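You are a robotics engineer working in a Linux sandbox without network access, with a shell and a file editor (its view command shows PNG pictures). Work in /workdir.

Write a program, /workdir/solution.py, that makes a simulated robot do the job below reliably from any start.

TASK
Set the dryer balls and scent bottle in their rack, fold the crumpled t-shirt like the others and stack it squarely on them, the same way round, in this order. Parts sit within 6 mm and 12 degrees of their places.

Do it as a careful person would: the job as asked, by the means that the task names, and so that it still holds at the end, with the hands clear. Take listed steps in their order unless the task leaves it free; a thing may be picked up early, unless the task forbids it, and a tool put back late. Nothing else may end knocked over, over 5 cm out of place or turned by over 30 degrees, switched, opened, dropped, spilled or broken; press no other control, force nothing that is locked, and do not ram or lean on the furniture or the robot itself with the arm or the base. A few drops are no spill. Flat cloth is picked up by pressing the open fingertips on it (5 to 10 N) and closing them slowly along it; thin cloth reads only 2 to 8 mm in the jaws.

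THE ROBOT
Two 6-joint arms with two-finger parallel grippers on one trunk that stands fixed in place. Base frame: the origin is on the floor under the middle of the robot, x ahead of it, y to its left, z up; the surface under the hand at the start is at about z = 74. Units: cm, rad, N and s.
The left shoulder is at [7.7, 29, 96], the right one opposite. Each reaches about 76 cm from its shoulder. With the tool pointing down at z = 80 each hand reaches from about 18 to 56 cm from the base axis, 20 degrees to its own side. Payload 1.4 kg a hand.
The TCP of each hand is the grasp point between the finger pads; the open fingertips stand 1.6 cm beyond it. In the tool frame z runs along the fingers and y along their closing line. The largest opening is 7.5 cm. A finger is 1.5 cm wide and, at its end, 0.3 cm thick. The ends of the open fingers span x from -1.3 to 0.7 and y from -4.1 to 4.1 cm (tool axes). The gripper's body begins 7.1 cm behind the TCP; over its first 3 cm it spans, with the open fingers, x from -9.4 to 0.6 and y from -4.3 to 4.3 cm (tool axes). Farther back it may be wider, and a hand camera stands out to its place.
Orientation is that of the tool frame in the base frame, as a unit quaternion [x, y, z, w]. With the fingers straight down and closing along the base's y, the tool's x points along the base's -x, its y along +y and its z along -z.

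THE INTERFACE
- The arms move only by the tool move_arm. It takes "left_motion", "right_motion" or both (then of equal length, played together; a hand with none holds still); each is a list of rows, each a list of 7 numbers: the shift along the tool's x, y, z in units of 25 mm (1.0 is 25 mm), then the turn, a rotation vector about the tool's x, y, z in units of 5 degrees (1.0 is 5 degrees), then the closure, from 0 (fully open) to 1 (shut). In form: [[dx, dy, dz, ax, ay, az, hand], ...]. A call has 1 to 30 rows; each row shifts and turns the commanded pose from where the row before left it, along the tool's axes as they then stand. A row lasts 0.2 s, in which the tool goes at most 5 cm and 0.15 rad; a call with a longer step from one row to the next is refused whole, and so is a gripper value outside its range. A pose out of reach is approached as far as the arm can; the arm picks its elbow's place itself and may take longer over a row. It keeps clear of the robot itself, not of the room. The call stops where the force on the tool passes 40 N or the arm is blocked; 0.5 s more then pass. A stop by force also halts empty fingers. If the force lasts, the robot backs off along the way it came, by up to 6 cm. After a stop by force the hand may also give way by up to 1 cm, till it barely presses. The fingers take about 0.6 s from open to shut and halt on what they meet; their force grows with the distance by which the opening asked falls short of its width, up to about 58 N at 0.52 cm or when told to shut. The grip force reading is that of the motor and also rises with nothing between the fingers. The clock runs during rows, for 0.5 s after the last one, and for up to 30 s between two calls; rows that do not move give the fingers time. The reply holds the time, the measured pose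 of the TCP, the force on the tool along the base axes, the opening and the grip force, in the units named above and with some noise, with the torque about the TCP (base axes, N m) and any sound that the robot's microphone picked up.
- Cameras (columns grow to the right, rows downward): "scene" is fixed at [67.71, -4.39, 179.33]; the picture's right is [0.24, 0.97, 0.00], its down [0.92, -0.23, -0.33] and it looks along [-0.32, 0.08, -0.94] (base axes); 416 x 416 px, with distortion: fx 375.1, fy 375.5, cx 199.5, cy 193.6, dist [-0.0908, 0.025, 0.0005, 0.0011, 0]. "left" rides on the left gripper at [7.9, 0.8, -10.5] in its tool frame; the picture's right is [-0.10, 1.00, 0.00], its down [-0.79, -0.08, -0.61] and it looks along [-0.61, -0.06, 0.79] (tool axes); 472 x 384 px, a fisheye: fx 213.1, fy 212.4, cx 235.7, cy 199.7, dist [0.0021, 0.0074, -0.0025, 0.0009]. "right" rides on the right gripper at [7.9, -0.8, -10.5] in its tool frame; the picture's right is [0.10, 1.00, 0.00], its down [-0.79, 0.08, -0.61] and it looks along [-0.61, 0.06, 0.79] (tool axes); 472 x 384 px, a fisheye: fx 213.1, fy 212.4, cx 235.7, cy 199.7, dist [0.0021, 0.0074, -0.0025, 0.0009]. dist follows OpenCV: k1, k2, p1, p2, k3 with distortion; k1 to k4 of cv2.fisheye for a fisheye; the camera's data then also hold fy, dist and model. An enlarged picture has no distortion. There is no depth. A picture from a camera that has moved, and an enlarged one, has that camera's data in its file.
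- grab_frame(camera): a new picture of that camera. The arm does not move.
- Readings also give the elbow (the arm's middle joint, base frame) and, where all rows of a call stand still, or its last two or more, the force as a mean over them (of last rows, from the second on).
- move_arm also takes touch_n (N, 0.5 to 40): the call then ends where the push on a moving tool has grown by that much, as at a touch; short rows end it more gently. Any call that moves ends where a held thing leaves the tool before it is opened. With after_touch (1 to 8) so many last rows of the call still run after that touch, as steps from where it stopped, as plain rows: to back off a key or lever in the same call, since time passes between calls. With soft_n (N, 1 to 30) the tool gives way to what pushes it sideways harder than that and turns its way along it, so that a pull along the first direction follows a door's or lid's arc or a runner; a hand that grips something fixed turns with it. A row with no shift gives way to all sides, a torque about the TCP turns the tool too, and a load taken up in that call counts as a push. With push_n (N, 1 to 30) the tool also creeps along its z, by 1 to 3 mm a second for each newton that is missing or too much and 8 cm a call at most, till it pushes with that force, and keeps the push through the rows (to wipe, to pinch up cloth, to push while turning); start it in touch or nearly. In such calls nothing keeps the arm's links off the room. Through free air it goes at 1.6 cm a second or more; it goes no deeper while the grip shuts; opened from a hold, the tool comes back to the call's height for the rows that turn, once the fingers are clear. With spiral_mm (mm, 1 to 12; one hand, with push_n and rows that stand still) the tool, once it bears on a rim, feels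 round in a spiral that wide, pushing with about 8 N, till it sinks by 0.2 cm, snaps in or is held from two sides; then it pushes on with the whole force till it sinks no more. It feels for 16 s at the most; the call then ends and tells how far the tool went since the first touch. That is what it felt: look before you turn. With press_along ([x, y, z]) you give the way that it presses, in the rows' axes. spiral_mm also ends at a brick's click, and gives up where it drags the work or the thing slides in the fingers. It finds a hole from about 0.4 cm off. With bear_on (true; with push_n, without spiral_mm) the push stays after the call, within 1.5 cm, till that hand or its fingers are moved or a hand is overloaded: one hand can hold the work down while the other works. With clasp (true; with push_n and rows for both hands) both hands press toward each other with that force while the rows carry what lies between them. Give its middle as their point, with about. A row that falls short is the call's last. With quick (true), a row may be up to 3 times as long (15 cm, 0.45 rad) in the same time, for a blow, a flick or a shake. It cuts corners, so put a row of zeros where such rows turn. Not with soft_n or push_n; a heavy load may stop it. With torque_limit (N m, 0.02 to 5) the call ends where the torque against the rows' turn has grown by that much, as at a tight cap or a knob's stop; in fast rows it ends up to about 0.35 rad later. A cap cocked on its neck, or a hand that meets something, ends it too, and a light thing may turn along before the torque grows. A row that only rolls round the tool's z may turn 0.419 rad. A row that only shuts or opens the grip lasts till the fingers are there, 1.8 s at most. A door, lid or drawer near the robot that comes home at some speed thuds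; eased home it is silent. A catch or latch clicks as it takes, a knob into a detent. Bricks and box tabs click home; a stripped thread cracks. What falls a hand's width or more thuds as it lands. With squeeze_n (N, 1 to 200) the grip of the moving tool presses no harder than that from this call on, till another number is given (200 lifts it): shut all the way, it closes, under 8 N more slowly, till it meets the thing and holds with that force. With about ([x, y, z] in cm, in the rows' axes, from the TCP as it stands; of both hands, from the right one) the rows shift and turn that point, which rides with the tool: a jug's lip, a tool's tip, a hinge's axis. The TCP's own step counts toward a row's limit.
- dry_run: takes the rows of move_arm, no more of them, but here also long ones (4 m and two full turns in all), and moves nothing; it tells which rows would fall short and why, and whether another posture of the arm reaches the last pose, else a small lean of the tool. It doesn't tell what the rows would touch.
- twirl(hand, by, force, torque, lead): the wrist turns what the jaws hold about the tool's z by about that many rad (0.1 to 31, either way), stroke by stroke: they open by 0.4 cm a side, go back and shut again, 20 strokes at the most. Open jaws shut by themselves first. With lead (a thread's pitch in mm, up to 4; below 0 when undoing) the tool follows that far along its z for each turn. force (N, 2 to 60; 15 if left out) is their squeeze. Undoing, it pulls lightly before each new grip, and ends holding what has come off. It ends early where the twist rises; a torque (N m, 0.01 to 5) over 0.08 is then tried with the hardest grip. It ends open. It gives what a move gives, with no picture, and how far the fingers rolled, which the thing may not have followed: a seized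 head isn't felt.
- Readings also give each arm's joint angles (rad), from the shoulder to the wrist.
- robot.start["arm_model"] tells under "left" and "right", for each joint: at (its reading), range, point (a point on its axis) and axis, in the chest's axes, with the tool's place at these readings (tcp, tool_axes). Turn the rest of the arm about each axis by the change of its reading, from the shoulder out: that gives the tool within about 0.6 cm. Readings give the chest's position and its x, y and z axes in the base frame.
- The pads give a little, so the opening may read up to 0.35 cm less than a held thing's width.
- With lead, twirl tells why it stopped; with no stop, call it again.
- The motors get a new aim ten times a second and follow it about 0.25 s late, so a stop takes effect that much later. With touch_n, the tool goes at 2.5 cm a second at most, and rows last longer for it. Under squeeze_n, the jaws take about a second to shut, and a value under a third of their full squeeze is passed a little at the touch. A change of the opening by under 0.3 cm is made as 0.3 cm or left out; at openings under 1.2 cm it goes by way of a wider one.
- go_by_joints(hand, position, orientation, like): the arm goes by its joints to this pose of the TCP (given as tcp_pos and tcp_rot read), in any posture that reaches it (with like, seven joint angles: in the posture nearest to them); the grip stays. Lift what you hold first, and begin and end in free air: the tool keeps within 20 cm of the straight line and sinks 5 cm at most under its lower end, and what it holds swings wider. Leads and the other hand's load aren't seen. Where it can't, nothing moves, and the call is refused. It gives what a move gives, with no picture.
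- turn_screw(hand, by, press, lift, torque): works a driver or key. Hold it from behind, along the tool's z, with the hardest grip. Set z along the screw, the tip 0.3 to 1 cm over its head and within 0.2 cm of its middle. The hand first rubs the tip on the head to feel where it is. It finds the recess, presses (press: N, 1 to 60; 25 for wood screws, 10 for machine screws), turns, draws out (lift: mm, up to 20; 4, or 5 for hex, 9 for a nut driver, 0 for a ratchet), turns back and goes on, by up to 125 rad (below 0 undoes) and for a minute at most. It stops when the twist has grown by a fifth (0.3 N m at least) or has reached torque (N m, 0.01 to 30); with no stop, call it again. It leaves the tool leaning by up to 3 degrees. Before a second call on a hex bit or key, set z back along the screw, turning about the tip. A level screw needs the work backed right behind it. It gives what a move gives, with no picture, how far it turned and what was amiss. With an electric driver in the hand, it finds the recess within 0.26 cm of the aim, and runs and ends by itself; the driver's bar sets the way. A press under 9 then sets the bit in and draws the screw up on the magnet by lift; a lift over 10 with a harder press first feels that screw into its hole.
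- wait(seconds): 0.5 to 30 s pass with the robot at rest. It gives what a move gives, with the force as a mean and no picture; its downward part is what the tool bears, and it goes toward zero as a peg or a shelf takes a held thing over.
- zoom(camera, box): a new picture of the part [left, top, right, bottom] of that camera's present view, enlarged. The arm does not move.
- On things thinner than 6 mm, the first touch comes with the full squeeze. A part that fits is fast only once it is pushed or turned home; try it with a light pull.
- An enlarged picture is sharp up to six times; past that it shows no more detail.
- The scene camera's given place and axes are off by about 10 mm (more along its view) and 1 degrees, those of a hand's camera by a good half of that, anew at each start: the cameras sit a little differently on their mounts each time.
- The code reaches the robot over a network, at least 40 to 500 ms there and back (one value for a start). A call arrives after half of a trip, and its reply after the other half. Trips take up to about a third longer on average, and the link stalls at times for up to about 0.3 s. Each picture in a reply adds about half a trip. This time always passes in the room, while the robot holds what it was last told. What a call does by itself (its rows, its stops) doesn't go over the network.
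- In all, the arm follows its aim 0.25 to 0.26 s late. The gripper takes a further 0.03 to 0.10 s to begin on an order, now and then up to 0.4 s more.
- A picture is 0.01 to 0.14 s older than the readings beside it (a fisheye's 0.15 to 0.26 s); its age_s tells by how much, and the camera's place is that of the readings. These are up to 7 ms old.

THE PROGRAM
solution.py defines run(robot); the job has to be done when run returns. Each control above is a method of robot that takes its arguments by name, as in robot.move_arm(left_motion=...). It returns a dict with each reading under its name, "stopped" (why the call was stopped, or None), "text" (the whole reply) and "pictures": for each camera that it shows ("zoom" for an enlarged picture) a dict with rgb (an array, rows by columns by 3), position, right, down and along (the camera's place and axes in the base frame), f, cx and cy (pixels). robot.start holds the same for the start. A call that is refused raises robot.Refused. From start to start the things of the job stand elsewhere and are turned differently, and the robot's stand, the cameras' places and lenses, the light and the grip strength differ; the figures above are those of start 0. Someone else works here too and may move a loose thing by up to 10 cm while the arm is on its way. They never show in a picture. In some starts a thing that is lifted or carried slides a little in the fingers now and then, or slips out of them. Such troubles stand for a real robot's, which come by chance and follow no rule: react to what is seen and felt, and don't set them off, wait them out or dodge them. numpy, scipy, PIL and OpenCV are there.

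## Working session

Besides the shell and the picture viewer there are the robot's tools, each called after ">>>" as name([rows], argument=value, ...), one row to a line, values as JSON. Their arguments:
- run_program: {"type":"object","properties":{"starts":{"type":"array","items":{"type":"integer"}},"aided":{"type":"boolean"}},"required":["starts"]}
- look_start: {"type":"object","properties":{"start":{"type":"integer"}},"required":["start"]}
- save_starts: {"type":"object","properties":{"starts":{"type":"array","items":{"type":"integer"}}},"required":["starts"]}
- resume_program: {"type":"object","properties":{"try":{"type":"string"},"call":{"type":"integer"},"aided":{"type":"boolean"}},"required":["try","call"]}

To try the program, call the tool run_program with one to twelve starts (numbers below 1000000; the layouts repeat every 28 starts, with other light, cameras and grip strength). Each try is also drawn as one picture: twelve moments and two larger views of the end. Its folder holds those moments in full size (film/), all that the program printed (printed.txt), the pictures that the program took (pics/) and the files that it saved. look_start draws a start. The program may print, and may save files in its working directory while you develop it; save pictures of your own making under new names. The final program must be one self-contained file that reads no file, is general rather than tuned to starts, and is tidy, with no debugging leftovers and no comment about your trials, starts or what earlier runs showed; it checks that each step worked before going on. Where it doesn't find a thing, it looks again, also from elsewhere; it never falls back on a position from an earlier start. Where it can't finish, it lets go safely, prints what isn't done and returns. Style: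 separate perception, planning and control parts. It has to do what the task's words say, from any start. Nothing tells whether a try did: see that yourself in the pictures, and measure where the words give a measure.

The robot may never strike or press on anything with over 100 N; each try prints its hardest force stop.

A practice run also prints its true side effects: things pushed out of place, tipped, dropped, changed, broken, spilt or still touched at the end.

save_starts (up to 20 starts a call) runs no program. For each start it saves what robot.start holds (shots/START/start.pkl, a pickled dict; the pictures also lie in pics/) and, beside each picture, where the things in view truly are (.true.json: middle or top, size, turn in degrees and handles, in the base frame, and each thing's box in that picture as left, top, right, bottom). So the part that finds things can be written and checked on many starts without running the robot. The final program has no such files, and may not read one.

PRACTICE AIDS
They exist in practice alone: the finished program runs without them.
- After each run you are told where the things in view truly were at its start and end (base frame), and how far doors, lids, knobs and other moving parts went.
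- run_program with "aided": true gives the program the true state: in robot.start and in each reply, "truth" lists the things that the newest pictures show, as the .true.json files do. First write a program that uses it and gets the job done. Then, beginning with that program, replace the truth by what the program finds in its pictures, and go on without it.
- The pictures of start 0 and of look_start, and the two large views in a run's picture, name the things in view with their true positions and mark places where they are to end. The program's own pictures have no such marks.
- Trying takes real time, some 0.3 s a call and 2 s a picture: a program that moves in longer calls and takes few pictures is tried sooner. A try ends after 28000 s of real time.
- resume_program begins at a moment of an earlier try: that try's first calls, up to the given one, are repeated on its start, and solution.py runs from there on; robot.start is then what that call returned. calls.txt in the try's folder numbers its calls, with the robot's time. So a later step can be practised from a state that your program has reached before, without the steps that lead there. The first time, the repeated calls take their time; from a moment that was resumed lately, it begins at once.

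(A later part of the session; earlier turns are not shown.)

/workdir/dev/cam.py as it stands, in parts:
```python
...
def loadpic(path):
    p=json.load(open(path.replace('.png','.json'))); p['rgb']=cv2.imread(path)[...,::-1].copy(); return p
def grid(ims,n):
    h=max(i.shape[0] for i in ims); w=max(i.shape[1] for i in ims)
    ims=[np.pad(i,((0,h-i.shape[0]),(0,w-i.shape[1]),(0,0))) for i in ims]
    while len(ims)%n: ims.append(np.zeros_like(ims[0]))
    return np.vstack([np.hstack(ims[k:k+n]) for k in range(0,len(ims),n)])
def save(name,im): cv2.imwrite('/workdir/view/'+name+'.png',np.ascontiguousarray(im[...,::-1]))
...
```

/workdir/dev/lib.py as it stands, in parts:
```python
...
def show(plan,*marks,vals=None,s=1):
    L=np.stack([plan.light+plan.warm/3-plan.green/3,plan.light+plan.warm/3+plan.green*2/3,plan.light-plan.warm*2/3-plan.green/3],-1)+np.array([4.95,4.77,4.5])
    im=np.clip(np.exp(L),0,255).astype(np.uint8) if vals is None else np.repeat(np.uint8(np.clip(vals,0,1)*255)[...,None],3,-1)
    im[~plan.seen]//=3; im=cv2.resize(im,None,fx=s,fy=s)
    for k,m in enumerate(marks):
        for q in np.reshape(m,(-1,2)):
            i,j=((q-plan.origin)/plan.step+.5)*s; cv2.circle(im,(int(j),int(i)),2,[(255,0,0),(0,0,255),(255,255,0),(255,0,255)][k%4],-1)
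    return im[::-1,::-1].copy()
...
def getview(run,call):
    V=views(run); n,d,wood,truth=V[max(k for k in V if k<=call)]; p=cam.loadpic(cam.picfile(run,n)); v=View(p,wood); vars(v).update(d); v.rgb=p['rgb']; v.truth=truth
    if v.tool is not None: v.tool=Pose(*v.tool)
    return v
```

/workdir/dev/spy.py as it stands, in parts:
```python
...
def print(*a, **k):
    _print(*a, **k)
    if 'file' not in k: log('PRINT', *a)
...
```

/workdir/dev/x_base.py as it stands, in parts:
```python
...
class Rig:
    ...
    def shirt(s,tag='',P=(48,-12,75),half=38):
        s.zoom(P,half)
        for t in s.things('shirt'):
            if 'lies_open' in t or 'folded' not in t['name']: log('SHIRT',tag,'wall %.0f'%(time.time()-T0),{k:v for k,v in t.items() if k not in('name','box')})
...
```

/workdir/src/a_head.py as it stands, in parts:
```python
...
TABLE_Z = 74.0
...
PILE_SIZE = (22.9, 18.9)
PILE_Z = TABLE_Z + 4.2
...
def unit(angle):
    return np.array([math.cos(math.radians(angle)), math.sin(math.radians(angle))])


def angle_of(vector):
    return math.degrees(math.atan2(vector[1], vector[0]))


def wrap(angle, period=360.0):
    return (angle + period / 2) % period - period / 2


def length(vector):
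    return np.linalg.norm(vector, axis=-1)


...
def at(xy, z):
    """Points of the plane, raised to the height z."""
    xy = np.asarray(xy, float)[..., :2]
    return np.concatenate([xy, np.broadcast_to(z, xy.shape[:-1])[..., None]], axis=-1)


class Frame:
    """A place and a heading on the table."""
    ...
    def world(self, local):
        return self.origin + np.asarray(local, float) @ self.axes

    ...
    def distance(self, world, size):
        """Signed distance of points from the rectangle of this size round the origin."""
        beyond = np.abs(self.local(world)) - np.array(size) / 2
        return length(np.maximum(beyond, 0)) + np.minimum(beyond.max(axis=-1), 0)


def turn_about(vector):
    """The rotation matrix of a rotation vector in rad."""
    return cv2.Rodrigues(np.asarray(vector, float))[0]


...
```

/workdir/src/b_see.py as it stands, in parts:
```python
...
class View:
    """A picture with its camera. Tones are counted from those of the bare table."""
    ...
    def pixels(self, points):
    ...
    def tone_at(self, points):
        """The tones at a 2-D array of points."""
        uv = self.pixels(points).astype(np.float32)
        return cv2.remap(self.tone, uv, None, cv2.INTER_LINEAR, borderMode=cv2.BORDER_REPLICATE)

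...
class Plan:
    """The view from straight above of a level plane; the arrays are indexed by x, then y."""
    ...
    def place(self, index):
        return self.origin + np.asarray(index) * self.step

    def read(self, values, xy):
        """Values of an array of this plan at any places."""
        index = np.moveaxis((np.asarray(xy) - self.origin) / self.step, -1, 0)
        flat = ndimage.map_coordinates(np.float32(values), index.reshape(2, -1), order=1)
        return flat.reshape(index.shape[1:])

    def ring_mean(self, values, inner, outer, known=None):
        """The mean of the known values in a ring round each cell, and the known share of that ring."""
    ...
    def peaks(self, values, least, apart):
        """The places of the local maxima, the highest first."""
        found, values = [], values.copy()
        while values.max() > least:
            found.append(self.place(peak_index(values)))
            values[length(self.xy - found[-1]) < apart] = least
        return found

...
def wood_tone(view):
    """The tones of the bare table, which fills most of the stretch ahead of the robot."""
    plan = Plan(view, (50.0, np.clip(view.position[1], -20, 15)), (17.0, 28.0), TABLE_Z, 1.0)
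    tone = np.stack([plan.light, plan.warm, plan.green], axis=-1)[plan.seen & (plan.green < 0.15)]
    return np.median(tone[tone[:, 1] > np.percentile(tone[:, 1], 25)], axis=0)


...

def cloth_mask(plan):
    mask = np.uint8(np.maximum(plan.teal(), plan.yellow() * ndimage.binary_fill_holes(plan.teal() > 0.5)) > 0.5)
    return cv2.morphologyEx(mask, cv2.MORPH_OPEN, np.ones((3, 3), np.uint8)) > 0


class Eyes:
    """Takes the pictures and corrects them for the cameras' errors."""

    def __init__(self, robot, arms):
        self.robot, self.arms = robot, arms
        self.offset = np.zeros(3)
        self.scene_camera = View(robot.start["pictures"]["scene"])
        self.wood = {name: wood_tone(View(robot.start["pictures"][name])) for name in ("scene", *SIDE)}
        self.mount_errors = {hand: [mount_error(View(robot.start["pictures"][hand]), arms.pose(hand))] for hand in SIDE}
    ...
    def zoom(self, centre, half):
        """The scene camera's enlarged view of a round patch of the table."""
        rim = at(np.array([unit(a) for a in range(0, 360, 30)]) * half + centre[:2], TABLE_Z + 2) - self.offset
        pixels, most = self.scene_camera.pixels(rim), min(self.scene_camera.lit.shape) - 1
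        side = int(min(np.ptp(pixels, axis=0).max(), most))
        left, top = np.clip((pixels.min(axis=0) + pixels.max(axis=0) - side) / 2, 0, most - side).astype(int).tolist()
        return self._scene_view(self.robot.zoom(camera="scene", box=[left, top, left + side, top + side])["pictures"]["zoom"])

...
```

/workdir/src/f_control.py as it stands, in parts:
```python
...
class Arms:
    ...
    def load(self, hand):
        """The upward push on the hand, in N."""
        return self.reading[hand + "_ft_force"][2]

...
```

View /workdir/view/a.png

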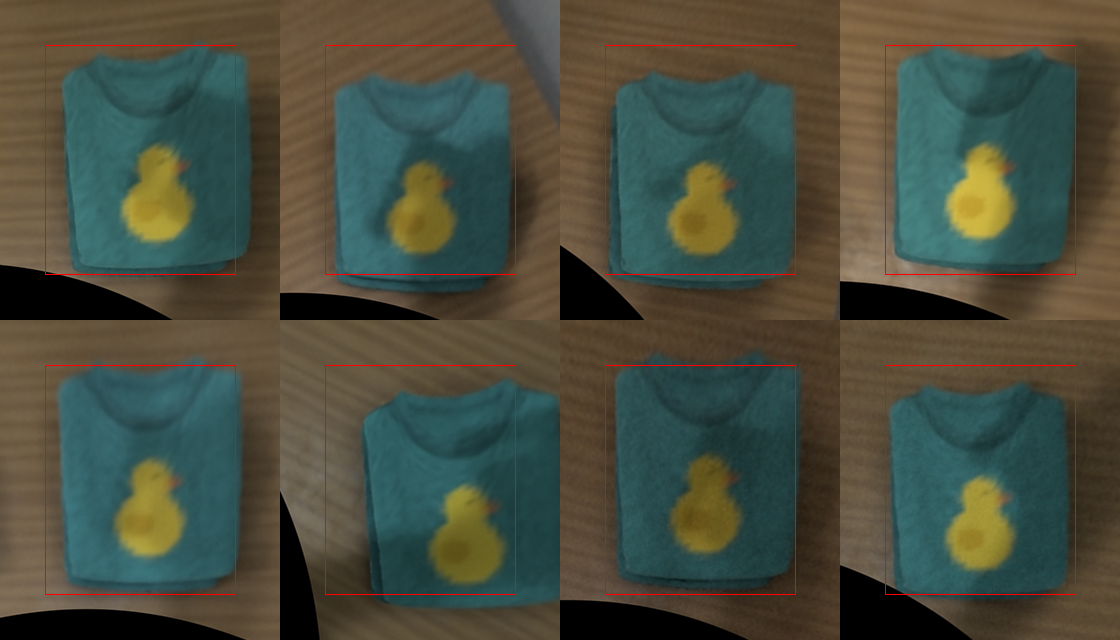

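```bash
cd /workdir; for r in 025 026; do echo == $r; cut -c1-200 runs/${r}_start14/log.txt | tail -n 22; done; tail -n 25 runs/025_start14/solution.py 2>/dev/null; ls runs/025_start14
```

```text
== 025
 t 165.7 left at [51.8  -4.31 80.97] err [ 0.28 -0.49  1.63] [-1.37 -0.43  0.47] F [4.7, -3.1, 0.5] open 3.11 0.0 
 t 165.7 right at [ 47.48 -16.91  80.85] err [ 0.28 -0.21  1.25] [ 0.69 -0.92 -0.11] F [3.8, 0.4, 1.0] open 3.11 0.1 
down t 168.0 left at [52.09 -4.58 76.67] err [ 0.57 -0.76  2.63] [-1.98 -1.43  0.2 ] F [-2.4, 2.4, 5.3] open 3.11 0.0 
down t 168.0 right at [ 47.42 -16.59  75.9 ] err [0.22 0.11 1.6 ] [ 0.92 -0.57  0.11] F [-4.6, -2.5, 4.5] open 2.8 0.2 
shut t 170.4 left at [52.3  -4.79 76.63] err [ 0.78 -0.97  2.59] [-2.58 -1.7  -0.  ] F [-5.1, 2.8, 3.7] open 0.23 37.1 
shut t 170.4 right at [ 47.47 -16.3   75.91] err [0.27 0.4  1.61] [ 1.6  -0.69  0.11] F [-1.4, -0.1, 4.2] open 0.31 37.6 
 t 174.1 left at [ 34.23  15.48 117.26] err [ 0.23 -0.02  0.26] [-0.45  0.4   0.2 ] F [2.6, -2.0, 6.8] open 0.23 36.9 
 t 174.1 right at [ 33.82 -19.86 117.18] err [-0.18 -0.36  0.18] [ 0.35  0.34 -0.56] F [4.0, 0.9, 4.5] open 0.3 37.0 
 t 178.1 left at [69.84 14.18 79.69] err [-0.16 -0.82  0.69] [-0.22  0.25 -0.91] F [-11.3, 2.2, 1.0] open 0.23 36.5 
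 t 178.1 right at [ 70.   -18.67  80.32] err [0.   0.33 1.32] [ 0.42 -0.48  0.47] F [8.2, 1.4, 0.6] open 0.3 37.3 
 t 179.2 left at [70.3  14.1  79.88] err [ 0.3  -0.9   0.88] [-0.63 -0.69 -0.78] F [3.9, -1.2, 0.5] open 3.04 0.0 
 t 179.2 right at [ 69.93 -18.81  80.09] err [-0.07  0.19  1.09] [ 0.44 -0.22  0.37] F [-9.1, -2.0, 0.2] open 3.0 0.0 
 t 182.9 left at [22.68 45.16 94.5 ] err [ 0.68  0.16 -0.5 ] [-0.57 -0.51  0.13] F [0.7, 0.6, 0.3] open 3.04 0.0 
 t 182.9 right at [ 22.52 -45.26  95.31] err [ 0.52 -0.26  0.31] [0.64 0.18 0.34] F [2.9, -1.9, 0.6] open 3.0 0.1 
SHIRT free wall 158 {'centre': [60.4, -5.8, 74.8], 'corners': [[40.6, -14.4, 74.2], [76.8, -21.5, 74.6], [71.8, 15.4, 76.5], [43.9, 7.3, 74.2]], 'top_z': 78.3, 'own_corners': [[67.7, -19.1, 74.9], [66
== 026
 t 187.3 left at [58.84 13.81 80.94] err [-0.21 -0.45  1.56] [-0.73 -0.92  0.15] F [0.8, 0.0, 1.7] open 3.34 0.0 
 t 187.3 right at [41.52  0.62 80.53] err [-0.37  0.2   0.93] [ 0.55 -0.6  -0.6 ] F [0.8, 0.1, 1.4] open 3.6 0.1 
down t 188.8 left at [58.78 13.75 76.31] err [-0.27 -0.51  1.73] [-0.62 -0.7   0.16] F [-3.1, 1.6, 6.4] open 3.34 0.0 
down t 188.8 right at [41.69  0.72 76.12] err [-0.2   0.3   1.32] [ 0.36 -0.73 -0.6 ] F [-4.6, -3.2, 5.3] open 3.6 0.0 
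shut t 191.4 left at [58.93 13.46 76.36] err [-0.12 -0.8   1.78] [-0.88 -1.3  -0.33] F [2.1, -0.8, 3.7] open 0.23 36.7 
shut t 191.4 right at [41.95  0.68 76.12] err [0.06 0.26 1.32] [ 0.21 -1.52 -0.35] F [2.5, 2.2, 4.0] open 0.22 36.9 
    for a in range(0,70,2):
        S=Rotation.from_rotvec(np.radians(a)*np.array([np.sin(b),-np.cos(b),0])).as_matrix()@R
        if ok(h,p,S) and ok(h,np.add(p,(0,0,up)),S): return S
    raise ValueError(('unreachable',h,p))
def tip(h,p,R,grip=None,up=0):
    S=fit(h,np.array(p)+(0,0,1),R,up); return (np.array(p,float)-S@(-.3,0,1.6),S,grip)
def observer(h,eye,at):
    # hand pose that puts its camera at eye looking at 'at'
    s=SIGN[h]; eye=np.array(eye,float); d=np.array(at)-eye; d/=np.linalg.norm(d)
    ca=np.array([-.61,-.06*s,.79]); ca/=np.linalg.norm(ca); best=None
    R0=Rotation.align_vectors([d],[ca])[0].as_matrix()
    for a in range(0,360,10):
        R=Rotation.from_rotvec(d*np.radians(a)).as_matrix()@R0; p=eye-R@(7.9,.8*s,-10.5)
        if ok(h,p,R) and p[2]>80:
            q=ik(h,p,R); c=abs(q[5])+abs(q[4]-1.57)
            if best is None or c<best[0]: best=(c,p,R)
    return best[1],best[2]
def run(robot):
    g=Rig(robot)
    g.pinch({'left':g.top('left',(52.3,-4.3),-20),'right':g.top('right',(47.5,-16.7),0)},opening=3.)
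    g.both((52,-8,14,85),(48,-4,24,105),(40,-2,33,117),(34,-2,35,117))
    g.both((35,-2,34,112),(50,-2,34,90),(62,-2,34,81),(70,-2,34,79))
    g.move(left=[(None,None,.6,1)],right=[(None,None,.6,1)])
    g.park('left','right')
    g.shirt('free',(52,-2,75),28)
calls.txt
film
film.png
log.txt
pics
printed.txt
solution.py
```

```bash
cd /workdir/dev; cat > t18.py <<'E'
from lib import *
ims=[]
for s in (11,14,21):
    v=getview(f'044/{s}',12); T=[t for t in getview(f'044/{s}',9).truth if 'folded' in t['name']]
    t=max(T,key=lambda t:t['centre'][2]); print(s,t['centre'],v.position)
    F=Frame(t['centre'],t['yaw']+90); g=np.moveaxis(np.mgrid[16:-16:-.05,14:-14:-.05],0,-1)
    uv=v.pixels(at(F.world(g),78.2)).astype(np.float32); im=cv2.remap(v.rgb,uv,None,cv2.INTER_CUBIC)
    tone=v.tone_at(at(F.world(g),78.2)); Y=(tone[...,1]>.4)&(tone[...,0]>-.2); Y=ndimage.binary_opening(Y,iterations=3); c=g[Y].mean(0); print(' duck',c,Y.sum()*.0025,g[Y].min(0)-c,g[Y].max(0)-c)
    im=(255*(im/255.)**.75).astype(np.uint8)
    for k in range(-16,17,2):
        cv2.line(im,(0,int((16-c[0]-k)*20)),(560,int((16-c[0]-k)*20)),(255,255,255) if k else (255,0,0),1); cv2.line(im,(int((14-c[1]-k)*20),0),(int((14-c[1]-k)*20),640),(255,255,255) if k else (255,0,0),1)
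    ims.append(im)
cam.save('a',cam.grid(ims,3))
E
python3 t18.py
```

```text
11 [52.4, -45.1, 77.1] [ 55.36  19.53 178.58]
 duck [-4.6  -0.99] 35.6625 [-3.95 -2.86] [4.95 2.99]
14 [59.9, -42.9, 77.1] [ 56.77  -0.07 181.76]
 duck [-6.12  2.79] 34.555 [-3.83 -2.79] [4.77 2.96]
21 [62.1, -37.2, 77.1] [ 73.56  19.71 175.75]/workdir/dev/t18.py:8: RuntimeWarning: Mean of empty slice.
  tone=v.tone_at(at(F.world(g),78.2)); Y=(tone[...,1]>.4)&(tone[...,0]>-.2); Y=ndimage.binary_opening(Y,iterations=3); c=g[Y].mean(0); print(' duck',c,Y.sum()*.0025,g[Y].min(0)-c,g[Y].max(0)-c)
numpy/_core/_methods.py:136: RuntimeWarning: invalid value encountered in divide
  ret = um.true_divide(
Traceback (most recent call last):
  File "/workdir/dev/t18.py", line 8, in <module>
    tone=v.tone_at(at(F.world(g),78.2)); Y=(tone[...,1]>.4)&(tone[...,0]>-.2); Y=ndimage.binary_opening(Y,iterations=3); c=g[Y].mean(0); print(' duck',c,Y.sum()*.0025,g[Y].min(0)-c,g[Y].max(0)-c)
                                                                                                                                                                       ~~~~~~~~^^^
ValueError: zero-size array to reduction operation minimum which has no identity
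```

View /workdir/view/a.png

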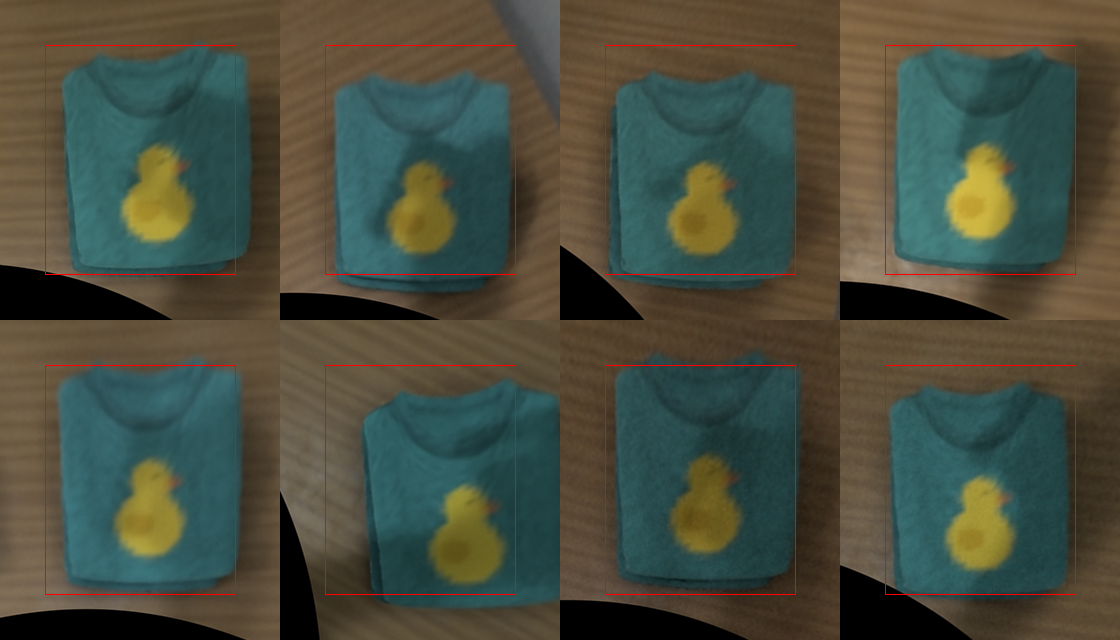

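```bash
cd /workdir/dev; sed -i 's/(11,14,21)/(11,14)/' t18.py; python3 t18.py
```

```text
11 [52.4, -45.1, 77.1] [ 55.36  19.53 178.58]
 duck [-4.6  -0.99] 35.6625 [-3.95 -2.86] [4.95 2.99]
14 [59.9, -42.9, 77.1] [ 56.77  -0.07 181.76]
 duck [-6.12  2.79] 34.555 [-3.83 -2.79] [4.77 2.96]
```

View /workdir/view/a.png

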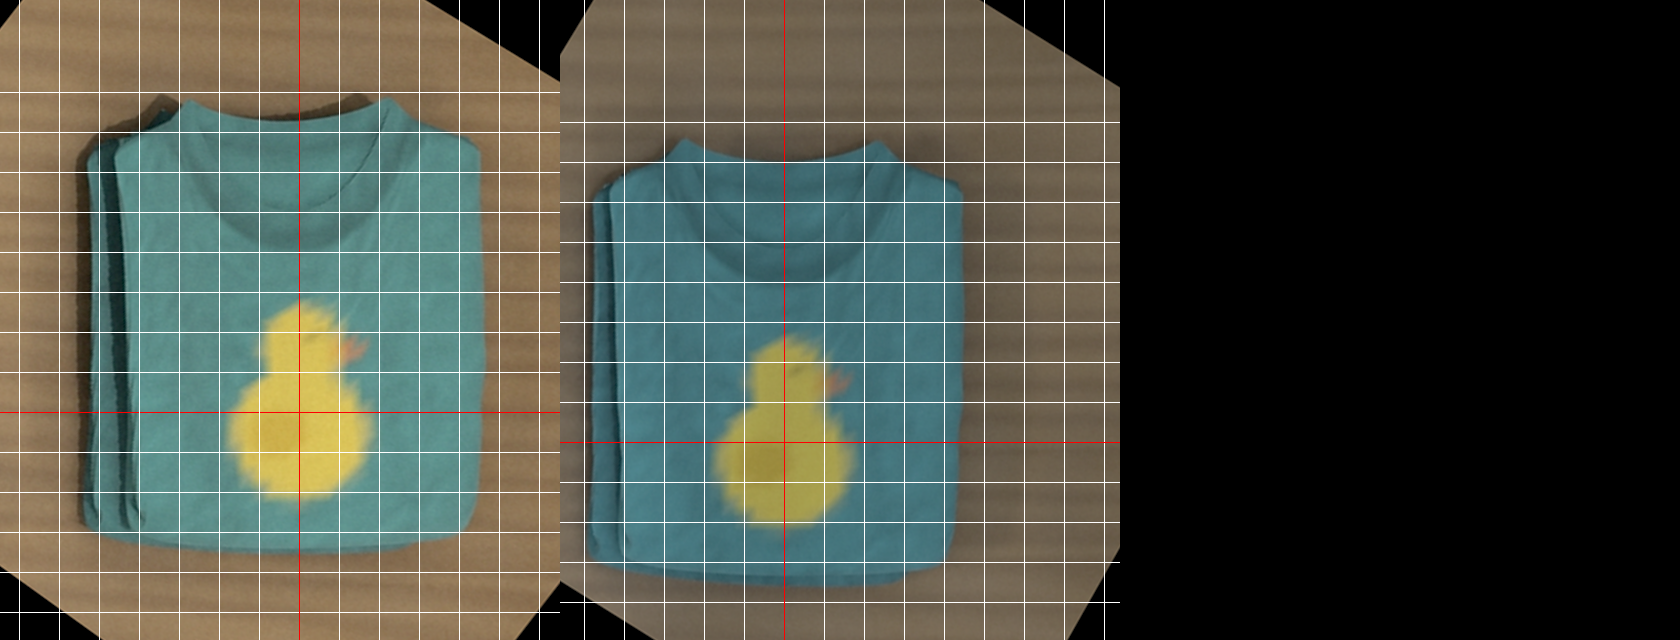

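```bash
cd /workdir; python3 - <<'E'
import re
s=open('src/b_see.py').read()
i=s.index('def cloth_mask(plan):'); j=s.index('class Eyes:')
eyes=s[j:]
open('src/b_see.py','w').write(s[:i])
open('src/c_eyes.py','w').write(eyes)
s=open('src/b_see.py').read()
s=s.replace("index.reshape(2, -1), order=1)",'index.reshape(2, -1), order=1, mode="nearest")')
open('src/b_see.py','w').write(s)
E
cat > src/b_see_cloth.py <<'E'
def mirrored(half):
    """A symmetric line, from its half on the side of +y, which begins in the middle."""
    half = np.array(half, float)
    return np.vstack([half[:0:-1] * (1, -1), half])


def spaced(corners, step):
    """Points at even steps along the line through the corners, and the normals to their right."""
    run = np.append(0.0, np.cumsum(length(np.diff(corners, axis=0))))
    places = np.linspace(0.0, run[-1], int(run[-1] / step) + 1)
    points = np.column_stack([np.interp(places, run, values) for values in corners.T])
    ahead = np.gradient(points, axis=0)
    return points, ahead[:, ::-1] * (1, -1) / length(ahead)[:, None]


# The flat shirt's frame has its origin between the tips of the collar and heads toward the hem.
SHIRT_LENGTH, BODY_HALF = 42.5, 15.3
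SHOULDER_LINE = mirrored([(1.3, 0.0), (0.9, 3.2), (0.0, 5.2), (1.1, 6.3), (2.3, 8.9), (4.6, 14.0)])
SHIRT_OUTLINE = mirrored([(0.0, 0.0), (0.0, 5.2), (4.6, 14.0), (13.0, 23.0), (19.0, 20.0), (19.0, 16.0), (42.5, 15.3), (42.5, 0.0)])

# A folded shirt's frame has its origin in the middle and heads toward the collar.
FOLDED_OUTLINE = mirrored([(10.2, 0.0), (10.5, 3.0), (11.3, 5.0), (10.1, 6.1), (9.0, 9.0), (0.0, 9.2), (-10.0, 8.6),
                           (-10.7, 5.0), (-11.0, 0.0)])
DUCK = np.array([-4.1, 0.0])
DUCK_OUTLINE = np.array([(-5.1, 0.0) + 3.35 * unit(a) for a in range(50, 311, 20)] +
                        [(-0.9, -0.2) + 2.1 * unit(a) for a in range(-45, 101, 29)])
CLOTH_Z = TABLE_Z + 0.4


def cleaned(likeness):
    return ndimage.binary_opening(cv2.GaussianBlur(np.float32(likeness), (0, 0), 0.8) > 0.5, np.ones((3, 3)))


def cloth_mask(plan):
    return cleaned(np.maximum(plan.teal(), plan.yellow()))


def depth_map(plan, mask):
    """How deep each cell lies within the mask, or outside it; an unseen cell takes after the nearest seen one."""
    mask = mask[tuple(ndimage.distance_transform_edt(~plan.seen, return_distances=False, return_indices=True))]
    depth = np.where(mask, ndimage.distance_transform_edt(mask) - 0.5, 0.5 - ndimage.distance_transform_edt(~mask))
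    return cv2.GaussianBlur(np.float32(depth * plan.step), (0, 0), 0.8)


class Silhouette:
    """A piece of cloth as seen from above."""

    def __init__(self, plan, mask):
        self.plan, self.mask, self.depths = plan, mask, depth_map(plan, mask)
        self.centre, self.area = plan.xy[mask].mean(axis=0), mask.sum() * plan.step ** 2
        contour = max(cv2.findContours(np.uint8(mask), cv2.RETR_EXTERNAL, cv2.CHAIN_APPROX_NONE)[0], key=len)
        self.rim = plan.place(contour[::2, 0, ::-1])
        self.rim += self.depth(self.rim)[:, None] * self.outward(self.rim)
        self.whole = (plan.read(ndimage.binary_erosion(plan.seen, iterations=3), self.rim) < 0.5).sum() < 6
        self.face_up = (plan.yellow() * mask).sum() * plan.step ** 2 > 4.0

    def depth(self, xy):
        return self.plan.read(self.depths, xy)

    def outward(self, xy, reach=1.2):
        ring = np.array([unit(a) for a in range(0, 360, 30)])
        way = -self.depth(np.asarray(xy)[..., None, :] + reach * ring) @ ring
        return way / np.maximum(length(way), 1e-6)[..., None]

    def nearest(self, xy):
        return self.rim[length(self.rim - xy).argmin()]

    def corners(self):
        """The places where the rim juts out."""
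        jut = 0.5 - self.plan.ring_mean(self.mask, 0.0, 3.0)[0]
        return np.array(self.plan.peaks(np.where(np.abs(self.depths) < self.plan.step, jut, 0.0), 0.09, 4.0))

    def sides(self, frame, ahead):
        """Where the rim lies to the right and to the left of a frame's axis, so far along it."""
        local = frame.local(self.rim)
        miss = np.abs(local[:, 0] - ahead)
        across = local[miss < max(0.7, miss.min() + 0.1), 1]
        return np.array([across.min(), across.max()])

    def end(self, frame, across):
        """How far the cloth reaches along a frame's axis, so far to the left of it."""
        return self.sides(Frame(frame.origin, frame.heading + 90), across)[0] * -1


def find_shirt(view, centre, half, pile):
    """The silhouette of the largest piece of cloth beside the pile, or None."""
    plan = Plan(view, centre, half, CLOTH_Z, 0.25)
    rays = at(plan.xy, CLOTH_Z) - view.position
    from_pile = np.min([pile.distance(view.position + rays * (z - view.position[2]) / rays[..., 2:], PILE_SIZE)
                        for z in (TABLE_Z, PILE_Z)], axis=0)
    for gap in (-99.0, 0.5, 1.5, 3.0):
        labels, count = ndimage.label(cloth_mask(plan) & plan.seen & (from_pile > gap))
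        areas = np.bincount(labels[from_pile > 3.0], minlength=count + 1)[1:] * plan.step ** 2
        if count == 0 or areas.max() < 80.0:
            return None
        mask = ndimage.binary_fill_holes(labels == 1 + areas.argmax())
        if (mask & (from_pile < max(gap, -3.0) + 0.5)).sum() * plan.step ** 2 < 6.0:
            break
    return Silhouette(plan, mask)


def snap_frame(shirt, frame, points):
    """The frame near a guess that brings a model's points onto the rim, and by how much they miss it."""
    def misses(change):
        return shirt.depth(Frame(frame.origin + change[:2], frame.heading + change[2]).world(points))

    fit = least_squares(misses, np.zeros(3), loss="soft_l1", f_scale=0.3, x_scale=(1, 1, 4), diff_step=None)
    return Frame(frame.origin + fit.x[:2], frame.heading + fit.x[2]), np.abs(fit.fun)


def find_collar(shirt, reach=14.0):
    """The shirt's frame, told by the collar and the shoulders as far as reach, and their mean misfit."""
    line = spaced(SHOULDER_LINE, 0.6)[0]
    line = line[np.abs(line[:, 1]) <= reach]
    weights = np.where(np.abs(line[:, 1]) < 7.0, 2.5, 1.0)
    chest = np.moveaxis(np.mgrid[6:13:3, -6:7:3], 0, -1).reshape(-1, 2)
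    nape, guesses = SHOULDER_LINE[len(SHOULDER_LINE) // 2], []
    for heading in range(0, 360, 4):
        turned = Frame((0, 0), heading)
        misses = np.minimum(np.abs(shirt.depth(shirt.rim[:, None] + turned.world(line - nape))), 1.5)
        bare = (shirt.depth(shirt.rim[:, None] + turned.world(chest - nape)) < 0).mean(axis=1)
        costs = np.average(misses, axis=1, weights=weights) + bare
        guesses.append((costs.min(), Frame(shirt.rim[costs.argmin()] - turned.world(nape), heading)))
    fits = [snap_frame(shirt, frame, line) for _, frame in sorted(guesses, key=first)[:6]]
    return min(((frame, np.average(np.minimum(misses, 1.5), weights=weights)) for frame, misses in fits), key=last)


def body_frame(shirt, collar):
    """The shirt's frame, its axis set through the middle of the body."""
    stations = np.arange(25.0, 38.0, 3.0)
    middles = [shirt.sides(collar, ahead).mean() for ahead in stations]
    slope, start = np.polyfit(np.append(stations, [0.0] * 3), np.append(middles, [0.0] * 3), 1)
    return Frame(collar.world((0.0, start)), collar.heading + math.degrees(math.atan(slope)))


def lies_flat(shirt, frame):
    """Whether the body lies spread out, with both corners of the hem."""
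    hem = np.array([shirt.end(frame, across) for across in (-12.5, -6.0, 0.0, 6.0, 12.5)])
    sides = np.abs([shirt.sides(frame, ahead) for ahead in (25.0, 30.0, 35.0, hem.min() - 2.0)])
    log('   flat? hem', hem, 'sides', sides.ravel(), 'area %.0f' % shirt.area)  #D
    return np.abs(hem - SHIRT_LENGTH).max() < 3.0 and np.abs(sides - BODY_HALF).max() < 2.5


def register(view, points, normals, pivot, spread):
    """Fits a rim of teal cloth to the picture, by a shift and a turn (rad) about the pivot of the given spread.

    Gives where the pivot truly is, the turn as a matrix, and the share of the visible rim that fits."""
    level = points[:, 2].mean()
    plan = Plan(view, points[:, :2].mean(axis=0), np.ptp(points[:, :2], axis=0) / 2 + 9.0, level, 0.2)
    depths, clear = depth_map(plan, cleaned(plan.teal())), ndimage.binary_erosion(plan.seen, iterations=2)
    rays = points - view.position
    doubt = 0.2 + 0.35 * np.abs((rays[:, :2] * normals).sum(axis=1) / rays[:, 2]) + 0.012 * length(points - pivot)

    def traces(change):
        rays = pivot + change[:3] + (points - pivot) @ turn_about(change[3:]).T - view.position
        return (view.position + rays * (level - view.position[2]) / np.minimum(rays[:, 2:], -0.5))[:, :2]

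    def misses(change, seen):
        return np.append(plan.read(depths, traces(change * spread)) * seen / doubt, 1.5 * change)

    def cost(change):
        places = traces(change * spread)
        miss = np.minimum(np.abs(plan.read(depths, places)) / (doubt + 0.4), 2.0)
        return np.where(plan.read(clear, places) > 0.5, miss, 0.8).mean() + 0.02 * change @ change

    change = min((np.array([x, y, 0, 0, 0, 0]) for x, y in itertools.product(np.linspace(-2.4, 2.4, 13), repeat=2)), key=cost)
    for softness in (2.0, 1.0, 1.0):
        seen = plan.read(clear, traces(change * spread)) > 0.5
        fit = least_squares(misses, change, args=(seen,), loss="cauchy", f_scale=softness, diff_step=None)
        change = fit.x
    share = (np.abs(fit.fun[:-6]) < 1.5)[seen].sum() / max(seen.sum(), 15)
    return pivot + (change * spread)[:3], turn_about((change * spread)[3:]), share


def find_duck(view, centre, half, z):
    """The frame of the folded shirt whose top lies at the height z, told by its print and its outline, and the match."""
    plan = Plan(view, centre, np.add(half, 14.0), z, 0.4)
    teal, yellow = (np.where(plan.seen, values, 0.5) for values in (plan.teal(), plan.yellow()))
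    rim, outward = spaced(FOLDED_OUTLINE, 2.0)
    terms = ((teal, rim - 2.0 * outward, 1.0), (teal, rim + 3.5 * outward, -1.0), (yellow, [(-6.5, 0), (-4, 0), (-0.8, 0)], 0.5))
    ducks = plan.peaks(plan.ring_mean(yellow, 0.0, 2.0)[0] * plan.ring_mean(teal, 5.0, 6.0)[0] * plan.seen, 0.35, 8.0)[:4]
    frames = [Frame(duck - Frame((0, 0), heading).world(DUCK + (back, 0)), heading)
              for duck in ducks for heading in range(0, 360, 4) for back in (-1.0, 0.5)]
    fits = [(frame, sum(weight * plan.read(values, frame.world(spots)).mean() for values, spots, weight in terms) / 1.5)
            for frame in frames]
    return max(fits, key=last, default=(None, 0.0))


def fit_pile(view, pile, spot, spread):
    """Where the view shows a spot on the pile's top, the turn that levels the view, and the match."""
    rim, outward = spaced(FOLDED_OUTLINE, 1.0)
    rim, outward = pile.world(rim), outward @ pile.axes
    faces_camera = ((view.position[:2] - rim) * outward).sum(axis=1) > 0
    duck = pile.world(DUCK_OUTLINE)
    points = np.vstack([at(rim, np.where(faces_camera, TABLE_Z + 0.6, PILE_Z - 0.6)), at(duck, PILE_Z)])
    inward = pile.world(DUCK) - duck
    return register(view, points, np.vstack([outward, 0.1 * inward]), at(pile.world(spot), PILE_Z), spread)


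E
cd dev; cat > t19.py <<'E'
from lib import *
import glob
log=print
exec(open('/workdir/src/b_see_cloth.py').read())
L=[('025',102),('027',115),('027',131),('028',142),('028',161),('031',154),('034',172),('025',0)]
W=wood_tone(View(cam.load(14)['pictures']['scene'])); ims=[]; pile=Frame((59.2,-41),-3)
for r,n in L:
    f=glob.glob(f'/workdir/runs/{r}_start14/pics/{n}_*.png') if n else sorted(glob.glob(f'/workdir/runs/{r}_start14/pics/*zoom.png'))[-1:]; f=[x for x in f if 'zoom' in x or 'scene' in x] or f
    v=View(cam.loadpic(f[0]),W); t=time.time(); s=find_shirt(v,(55,-5),(32,38),pile); t1=time.time()
    F,m=find_collar(s); F2,m2=find_collar(s,8.5); print(r,n,'area %.0f'%s.area,s.whole,s.face_up,'collar',F.origin,'%.0f %.2f'%(F.heading,m),F2.origin,'%.0f %.2f'%(F2.heading,m2),'t %.2f %.2f'%(t1-t,time.time()-t1))
    if m<.3: B=body_frame(s,F); print(B.origin,B.heading,lies_flat(s,B))
    ims.append(show(s.plan,s.rim[::3],F.world(SHOULDER_LINE),s.corners(),s=1.3))
cam.save('a',cam.grid(ims,4))
for st in (0,5,6,11,14,18,21,27):
    for c in (7,9,11):
        v=getview(f'044/{st}',c); t=time.time(); T=[t for t in getview(f'044/{st}',9).truth if 'folded' in t['name']]; T=max(T,key=lambda t:t['centre'][2])
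        P,m=find_duck(v,(48,-45),(25,40),PILE_Z)
        if P is None: print(st,c,'none'); continue
        p,turn,q=fit_pile(v,P,(0,0),(1.5,1.5,1.0,.07,.07,.07)); o=v.tool.pos+(p-v.tool.pos)@turn
        print(st,c,'m %.2f'%m,P.origin-T['centre'][:2],'%.1f'%wrap(P.heading-T['yaw']-90),'fit %.2f'%q,o-at(T['centre'],PILE_Z),'%.1f'%wrap(P.heading+angle_of(turn[:,0])-T['yaw']-90),'tilt',np.degrees(Rotation.from_matrix(turn).as_rotvec()),'%.2f'%(time.time()-t))
E
python3 t19.py
```

```text
025 102 area 308 True False collar [60.95 -4.59] 229 0.50 [61.55 -4.8 ] 229 0.30 t 0.04 0.11
027 115 area 1060 False False collar [47.63 12.79] 307 0.13 [47.55 12.87] 307 0.08 t 0.03 0.15
   flat? hem [22.76 44.5  43.21  0.44 23.18] sides [11.41 11.26 10.26  9.74  9.33  8.39  4.68  5.26] area 1060
[47.65 12.81] 301.6110183917308 False
027 131 area 1392 True False collar [26.37  1.03] -2 0.23 [26.51  0.78] -1 0.18 t 0.03 0.18
   flat? hem [43.46 43.36 43.51 43.65 43.07] sides [15.5  15.2  15.42 15.59 15.52 15.68 15.25 15.76] area 1392
[26.37  1.01] -0.9103300259939714 True
028 142 area 1208 True False collar [26.92  0.8 ] -0 0.13 [26.84  0.8 ] 360 0.10 t 0.04 0.25
   flat? hem [29.83 43.45 43.46 43.47 30.12] sides [13.12 12.81 11.95 12.03 10.95 11.05 12.2  12.23] area 1208
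[26.92  0.78] 0.07895201054103865 False
028 161 area 839 True False collar [26.95  1.15] 359 0.39 [26.91  0.84] -0 0.10 t 0.03 0.22
031 154 area 825 True False collar [30.22 -0.52] 2 0.35 [30.19 -0.33] 2 0.07 t 0.04 0.22
034 172 area 447 True True collar [51.17  9.55] 258 0.44 [61.19 -0.05] 180 0.26 t 0.03 0.12
025 0 area 1061 False False collar [47.6  12.77] 307 0.13 [47.53 12.87] 307 0.07 t 0.04 0.17
   flat? hem [22.74 44.59 43.21  0.45 23.2 ] sides [11.42 11.25 10.28  9.73  9.35  8.34  4.71  5.29] area 1061
[47.63 12.79] 301.6819364021166 False
0 7 m 0.91 [ 0.12 -0.55] 13.0 fit 1.00 [0.69 2.09 0.59] 2.3 tilt [ -3.08   0.17 -10.75] 0.09
0 9 m 0.94 [-0.2 -1.3] 1.0 fit 1.00 [-0.15  0.39  0.3 ] 1.3 tilt [-4.97 -0.04  0.29] 0.09
0 11 m 0.91 [-0.64 -1.4 ] -7.0 fit 1.00 [-0.46 -0.46  0.14] 1.0 tilt [-3.89  0.16  8.05] 0.09
5 7 m 0.89 [-1.35  0.79] -5.0 fit 1.00 [-1.3   0.36 -0.33] -2.5 tilt [-0.39  1.84  2.49] 0.09
5 9 m 0.86 [-1.11  0.84] 3.0 fit 1.00 [ 0.08  0.73 -0.21] -1.0 tilt [-0.28  1.98 -3.97] 0.09
5 11 m 0.81 [-1.51  1.64] 3.0 fit 1.00 [-0.28  0.69 -0.35] 0.0 tilt [-0.92  1.7  -2.95] 0.10
6 7 m 0.91 [-2.01 -0.55] -4.0 fit 1.00 [-0.95  0.3  -0.76] -3.2 tilt [-3.2   1.78  0.82] 0.08
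6 9 m 0.95 [-1.28 -0.45] 4.0 fit 1.00 [-0.58  0.84 -0.19] -1.9 tilt [-2.8   0.97 -5.83] 0.08
6 11 m 0.94 [-1.64  0.1 ] 0.0 fit 1.00 [-0.8   0.58 -0.15] -1.2 tilt [-3.02  1.31 -1.19] 0.08
11 7 m 0.95 [-0.04 -1.2 ] -10.0 fit 1.00 [ 0.4  -1.57 -0.13] -3.2 tilt [-0.58 -0.94  6.82] 0.08
11 9 m 0.93 [-0.01 -0.55] -6.0 fit 1.00 [ 0.27 -0.69  0.1 ] -3.8 tilt [ 0.41 -0.13  2.25] 0.08
11 11 m 0.89 [-0.4  0.1] -2.0 fit 1.00 [-0.17 -0.17 -0.25] -2.8 tilt [-0.47 -1.32 -0.76] 0.09
14 7 m 0.93 [-0.7 -0.9] 3.0 fit 1.00 [-0.67  0.13 -0.22] 1.5 tilt [-2.72 -1.15 -1.5 ] 0.08
14 9 m 0.95 [ 0.46 -0.4 ] 11.0 fit 1.00 [0.24 0.91 0.19] 0.2 tilt [ -1.59  -1.53 -10.87] 0.09
14 11 m 0.90 [ 0.09 -0.25] 7.0 fit 0.99 [ 0.08  0.18 -0.02] 1.1 tilt [-2.44 -1.41 -5.93] 0.08
18 7 m 0.76 [ 1.98 -4.01] -1.0 fit 0.94 [ 1.93 -3.06 -0.12] -0.1 tilt [-1.56 -0.88  0.88] 0.08
18 9 none
18 11 m 0.56 [ 1.16 -2.59] 11.0 fit 1.00 [-1.15 -2.56  0.29] 3.5 tilt [-5.41 -4.62 -7.68] 0.10
21 7 m 0.94 [ 0.16 -1.21] 5.0 fit 1.00 [-0.73  0.13 -0.35] 0.7 tilt [-1.13 -1.97 -4.34] 0.08
21 9 m 0.88 [ 1.09 -1.15] -7.0 fit 1.00 [ 0.03 -0.96  0.61] -1.1 tilt [-0.29 -1.8   5.85] 0.08
21 11 m 0.90 [-0.18  0.15] 1.0 fit 1.00 [-0.12  0.03  0.3 ] -0.6 tilt [-0.72 -2.4  -1.6 ] 0.10
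27 7 m 0.81 [-0.98  0.85] 7.0 fit 1.00 [ 0.17  0.25 -0.55] 1.2 tilt [-0.79  0.8  -5.77] 0.09
27 9 m 0.91 [-1.34  0.2 ] 3.0 fit 1.00 [-0.58  0.17 -0.2 ] 0.9 tilt [-0.55  0.63 -2.11] 0.10
27 11 m 0.86 [-1.3 -0.3] -5.0 fit 1.00 [-0.58  0.2  -0.43] 0.5 tilt [-0.78  0.3   5.52] 0.08
```

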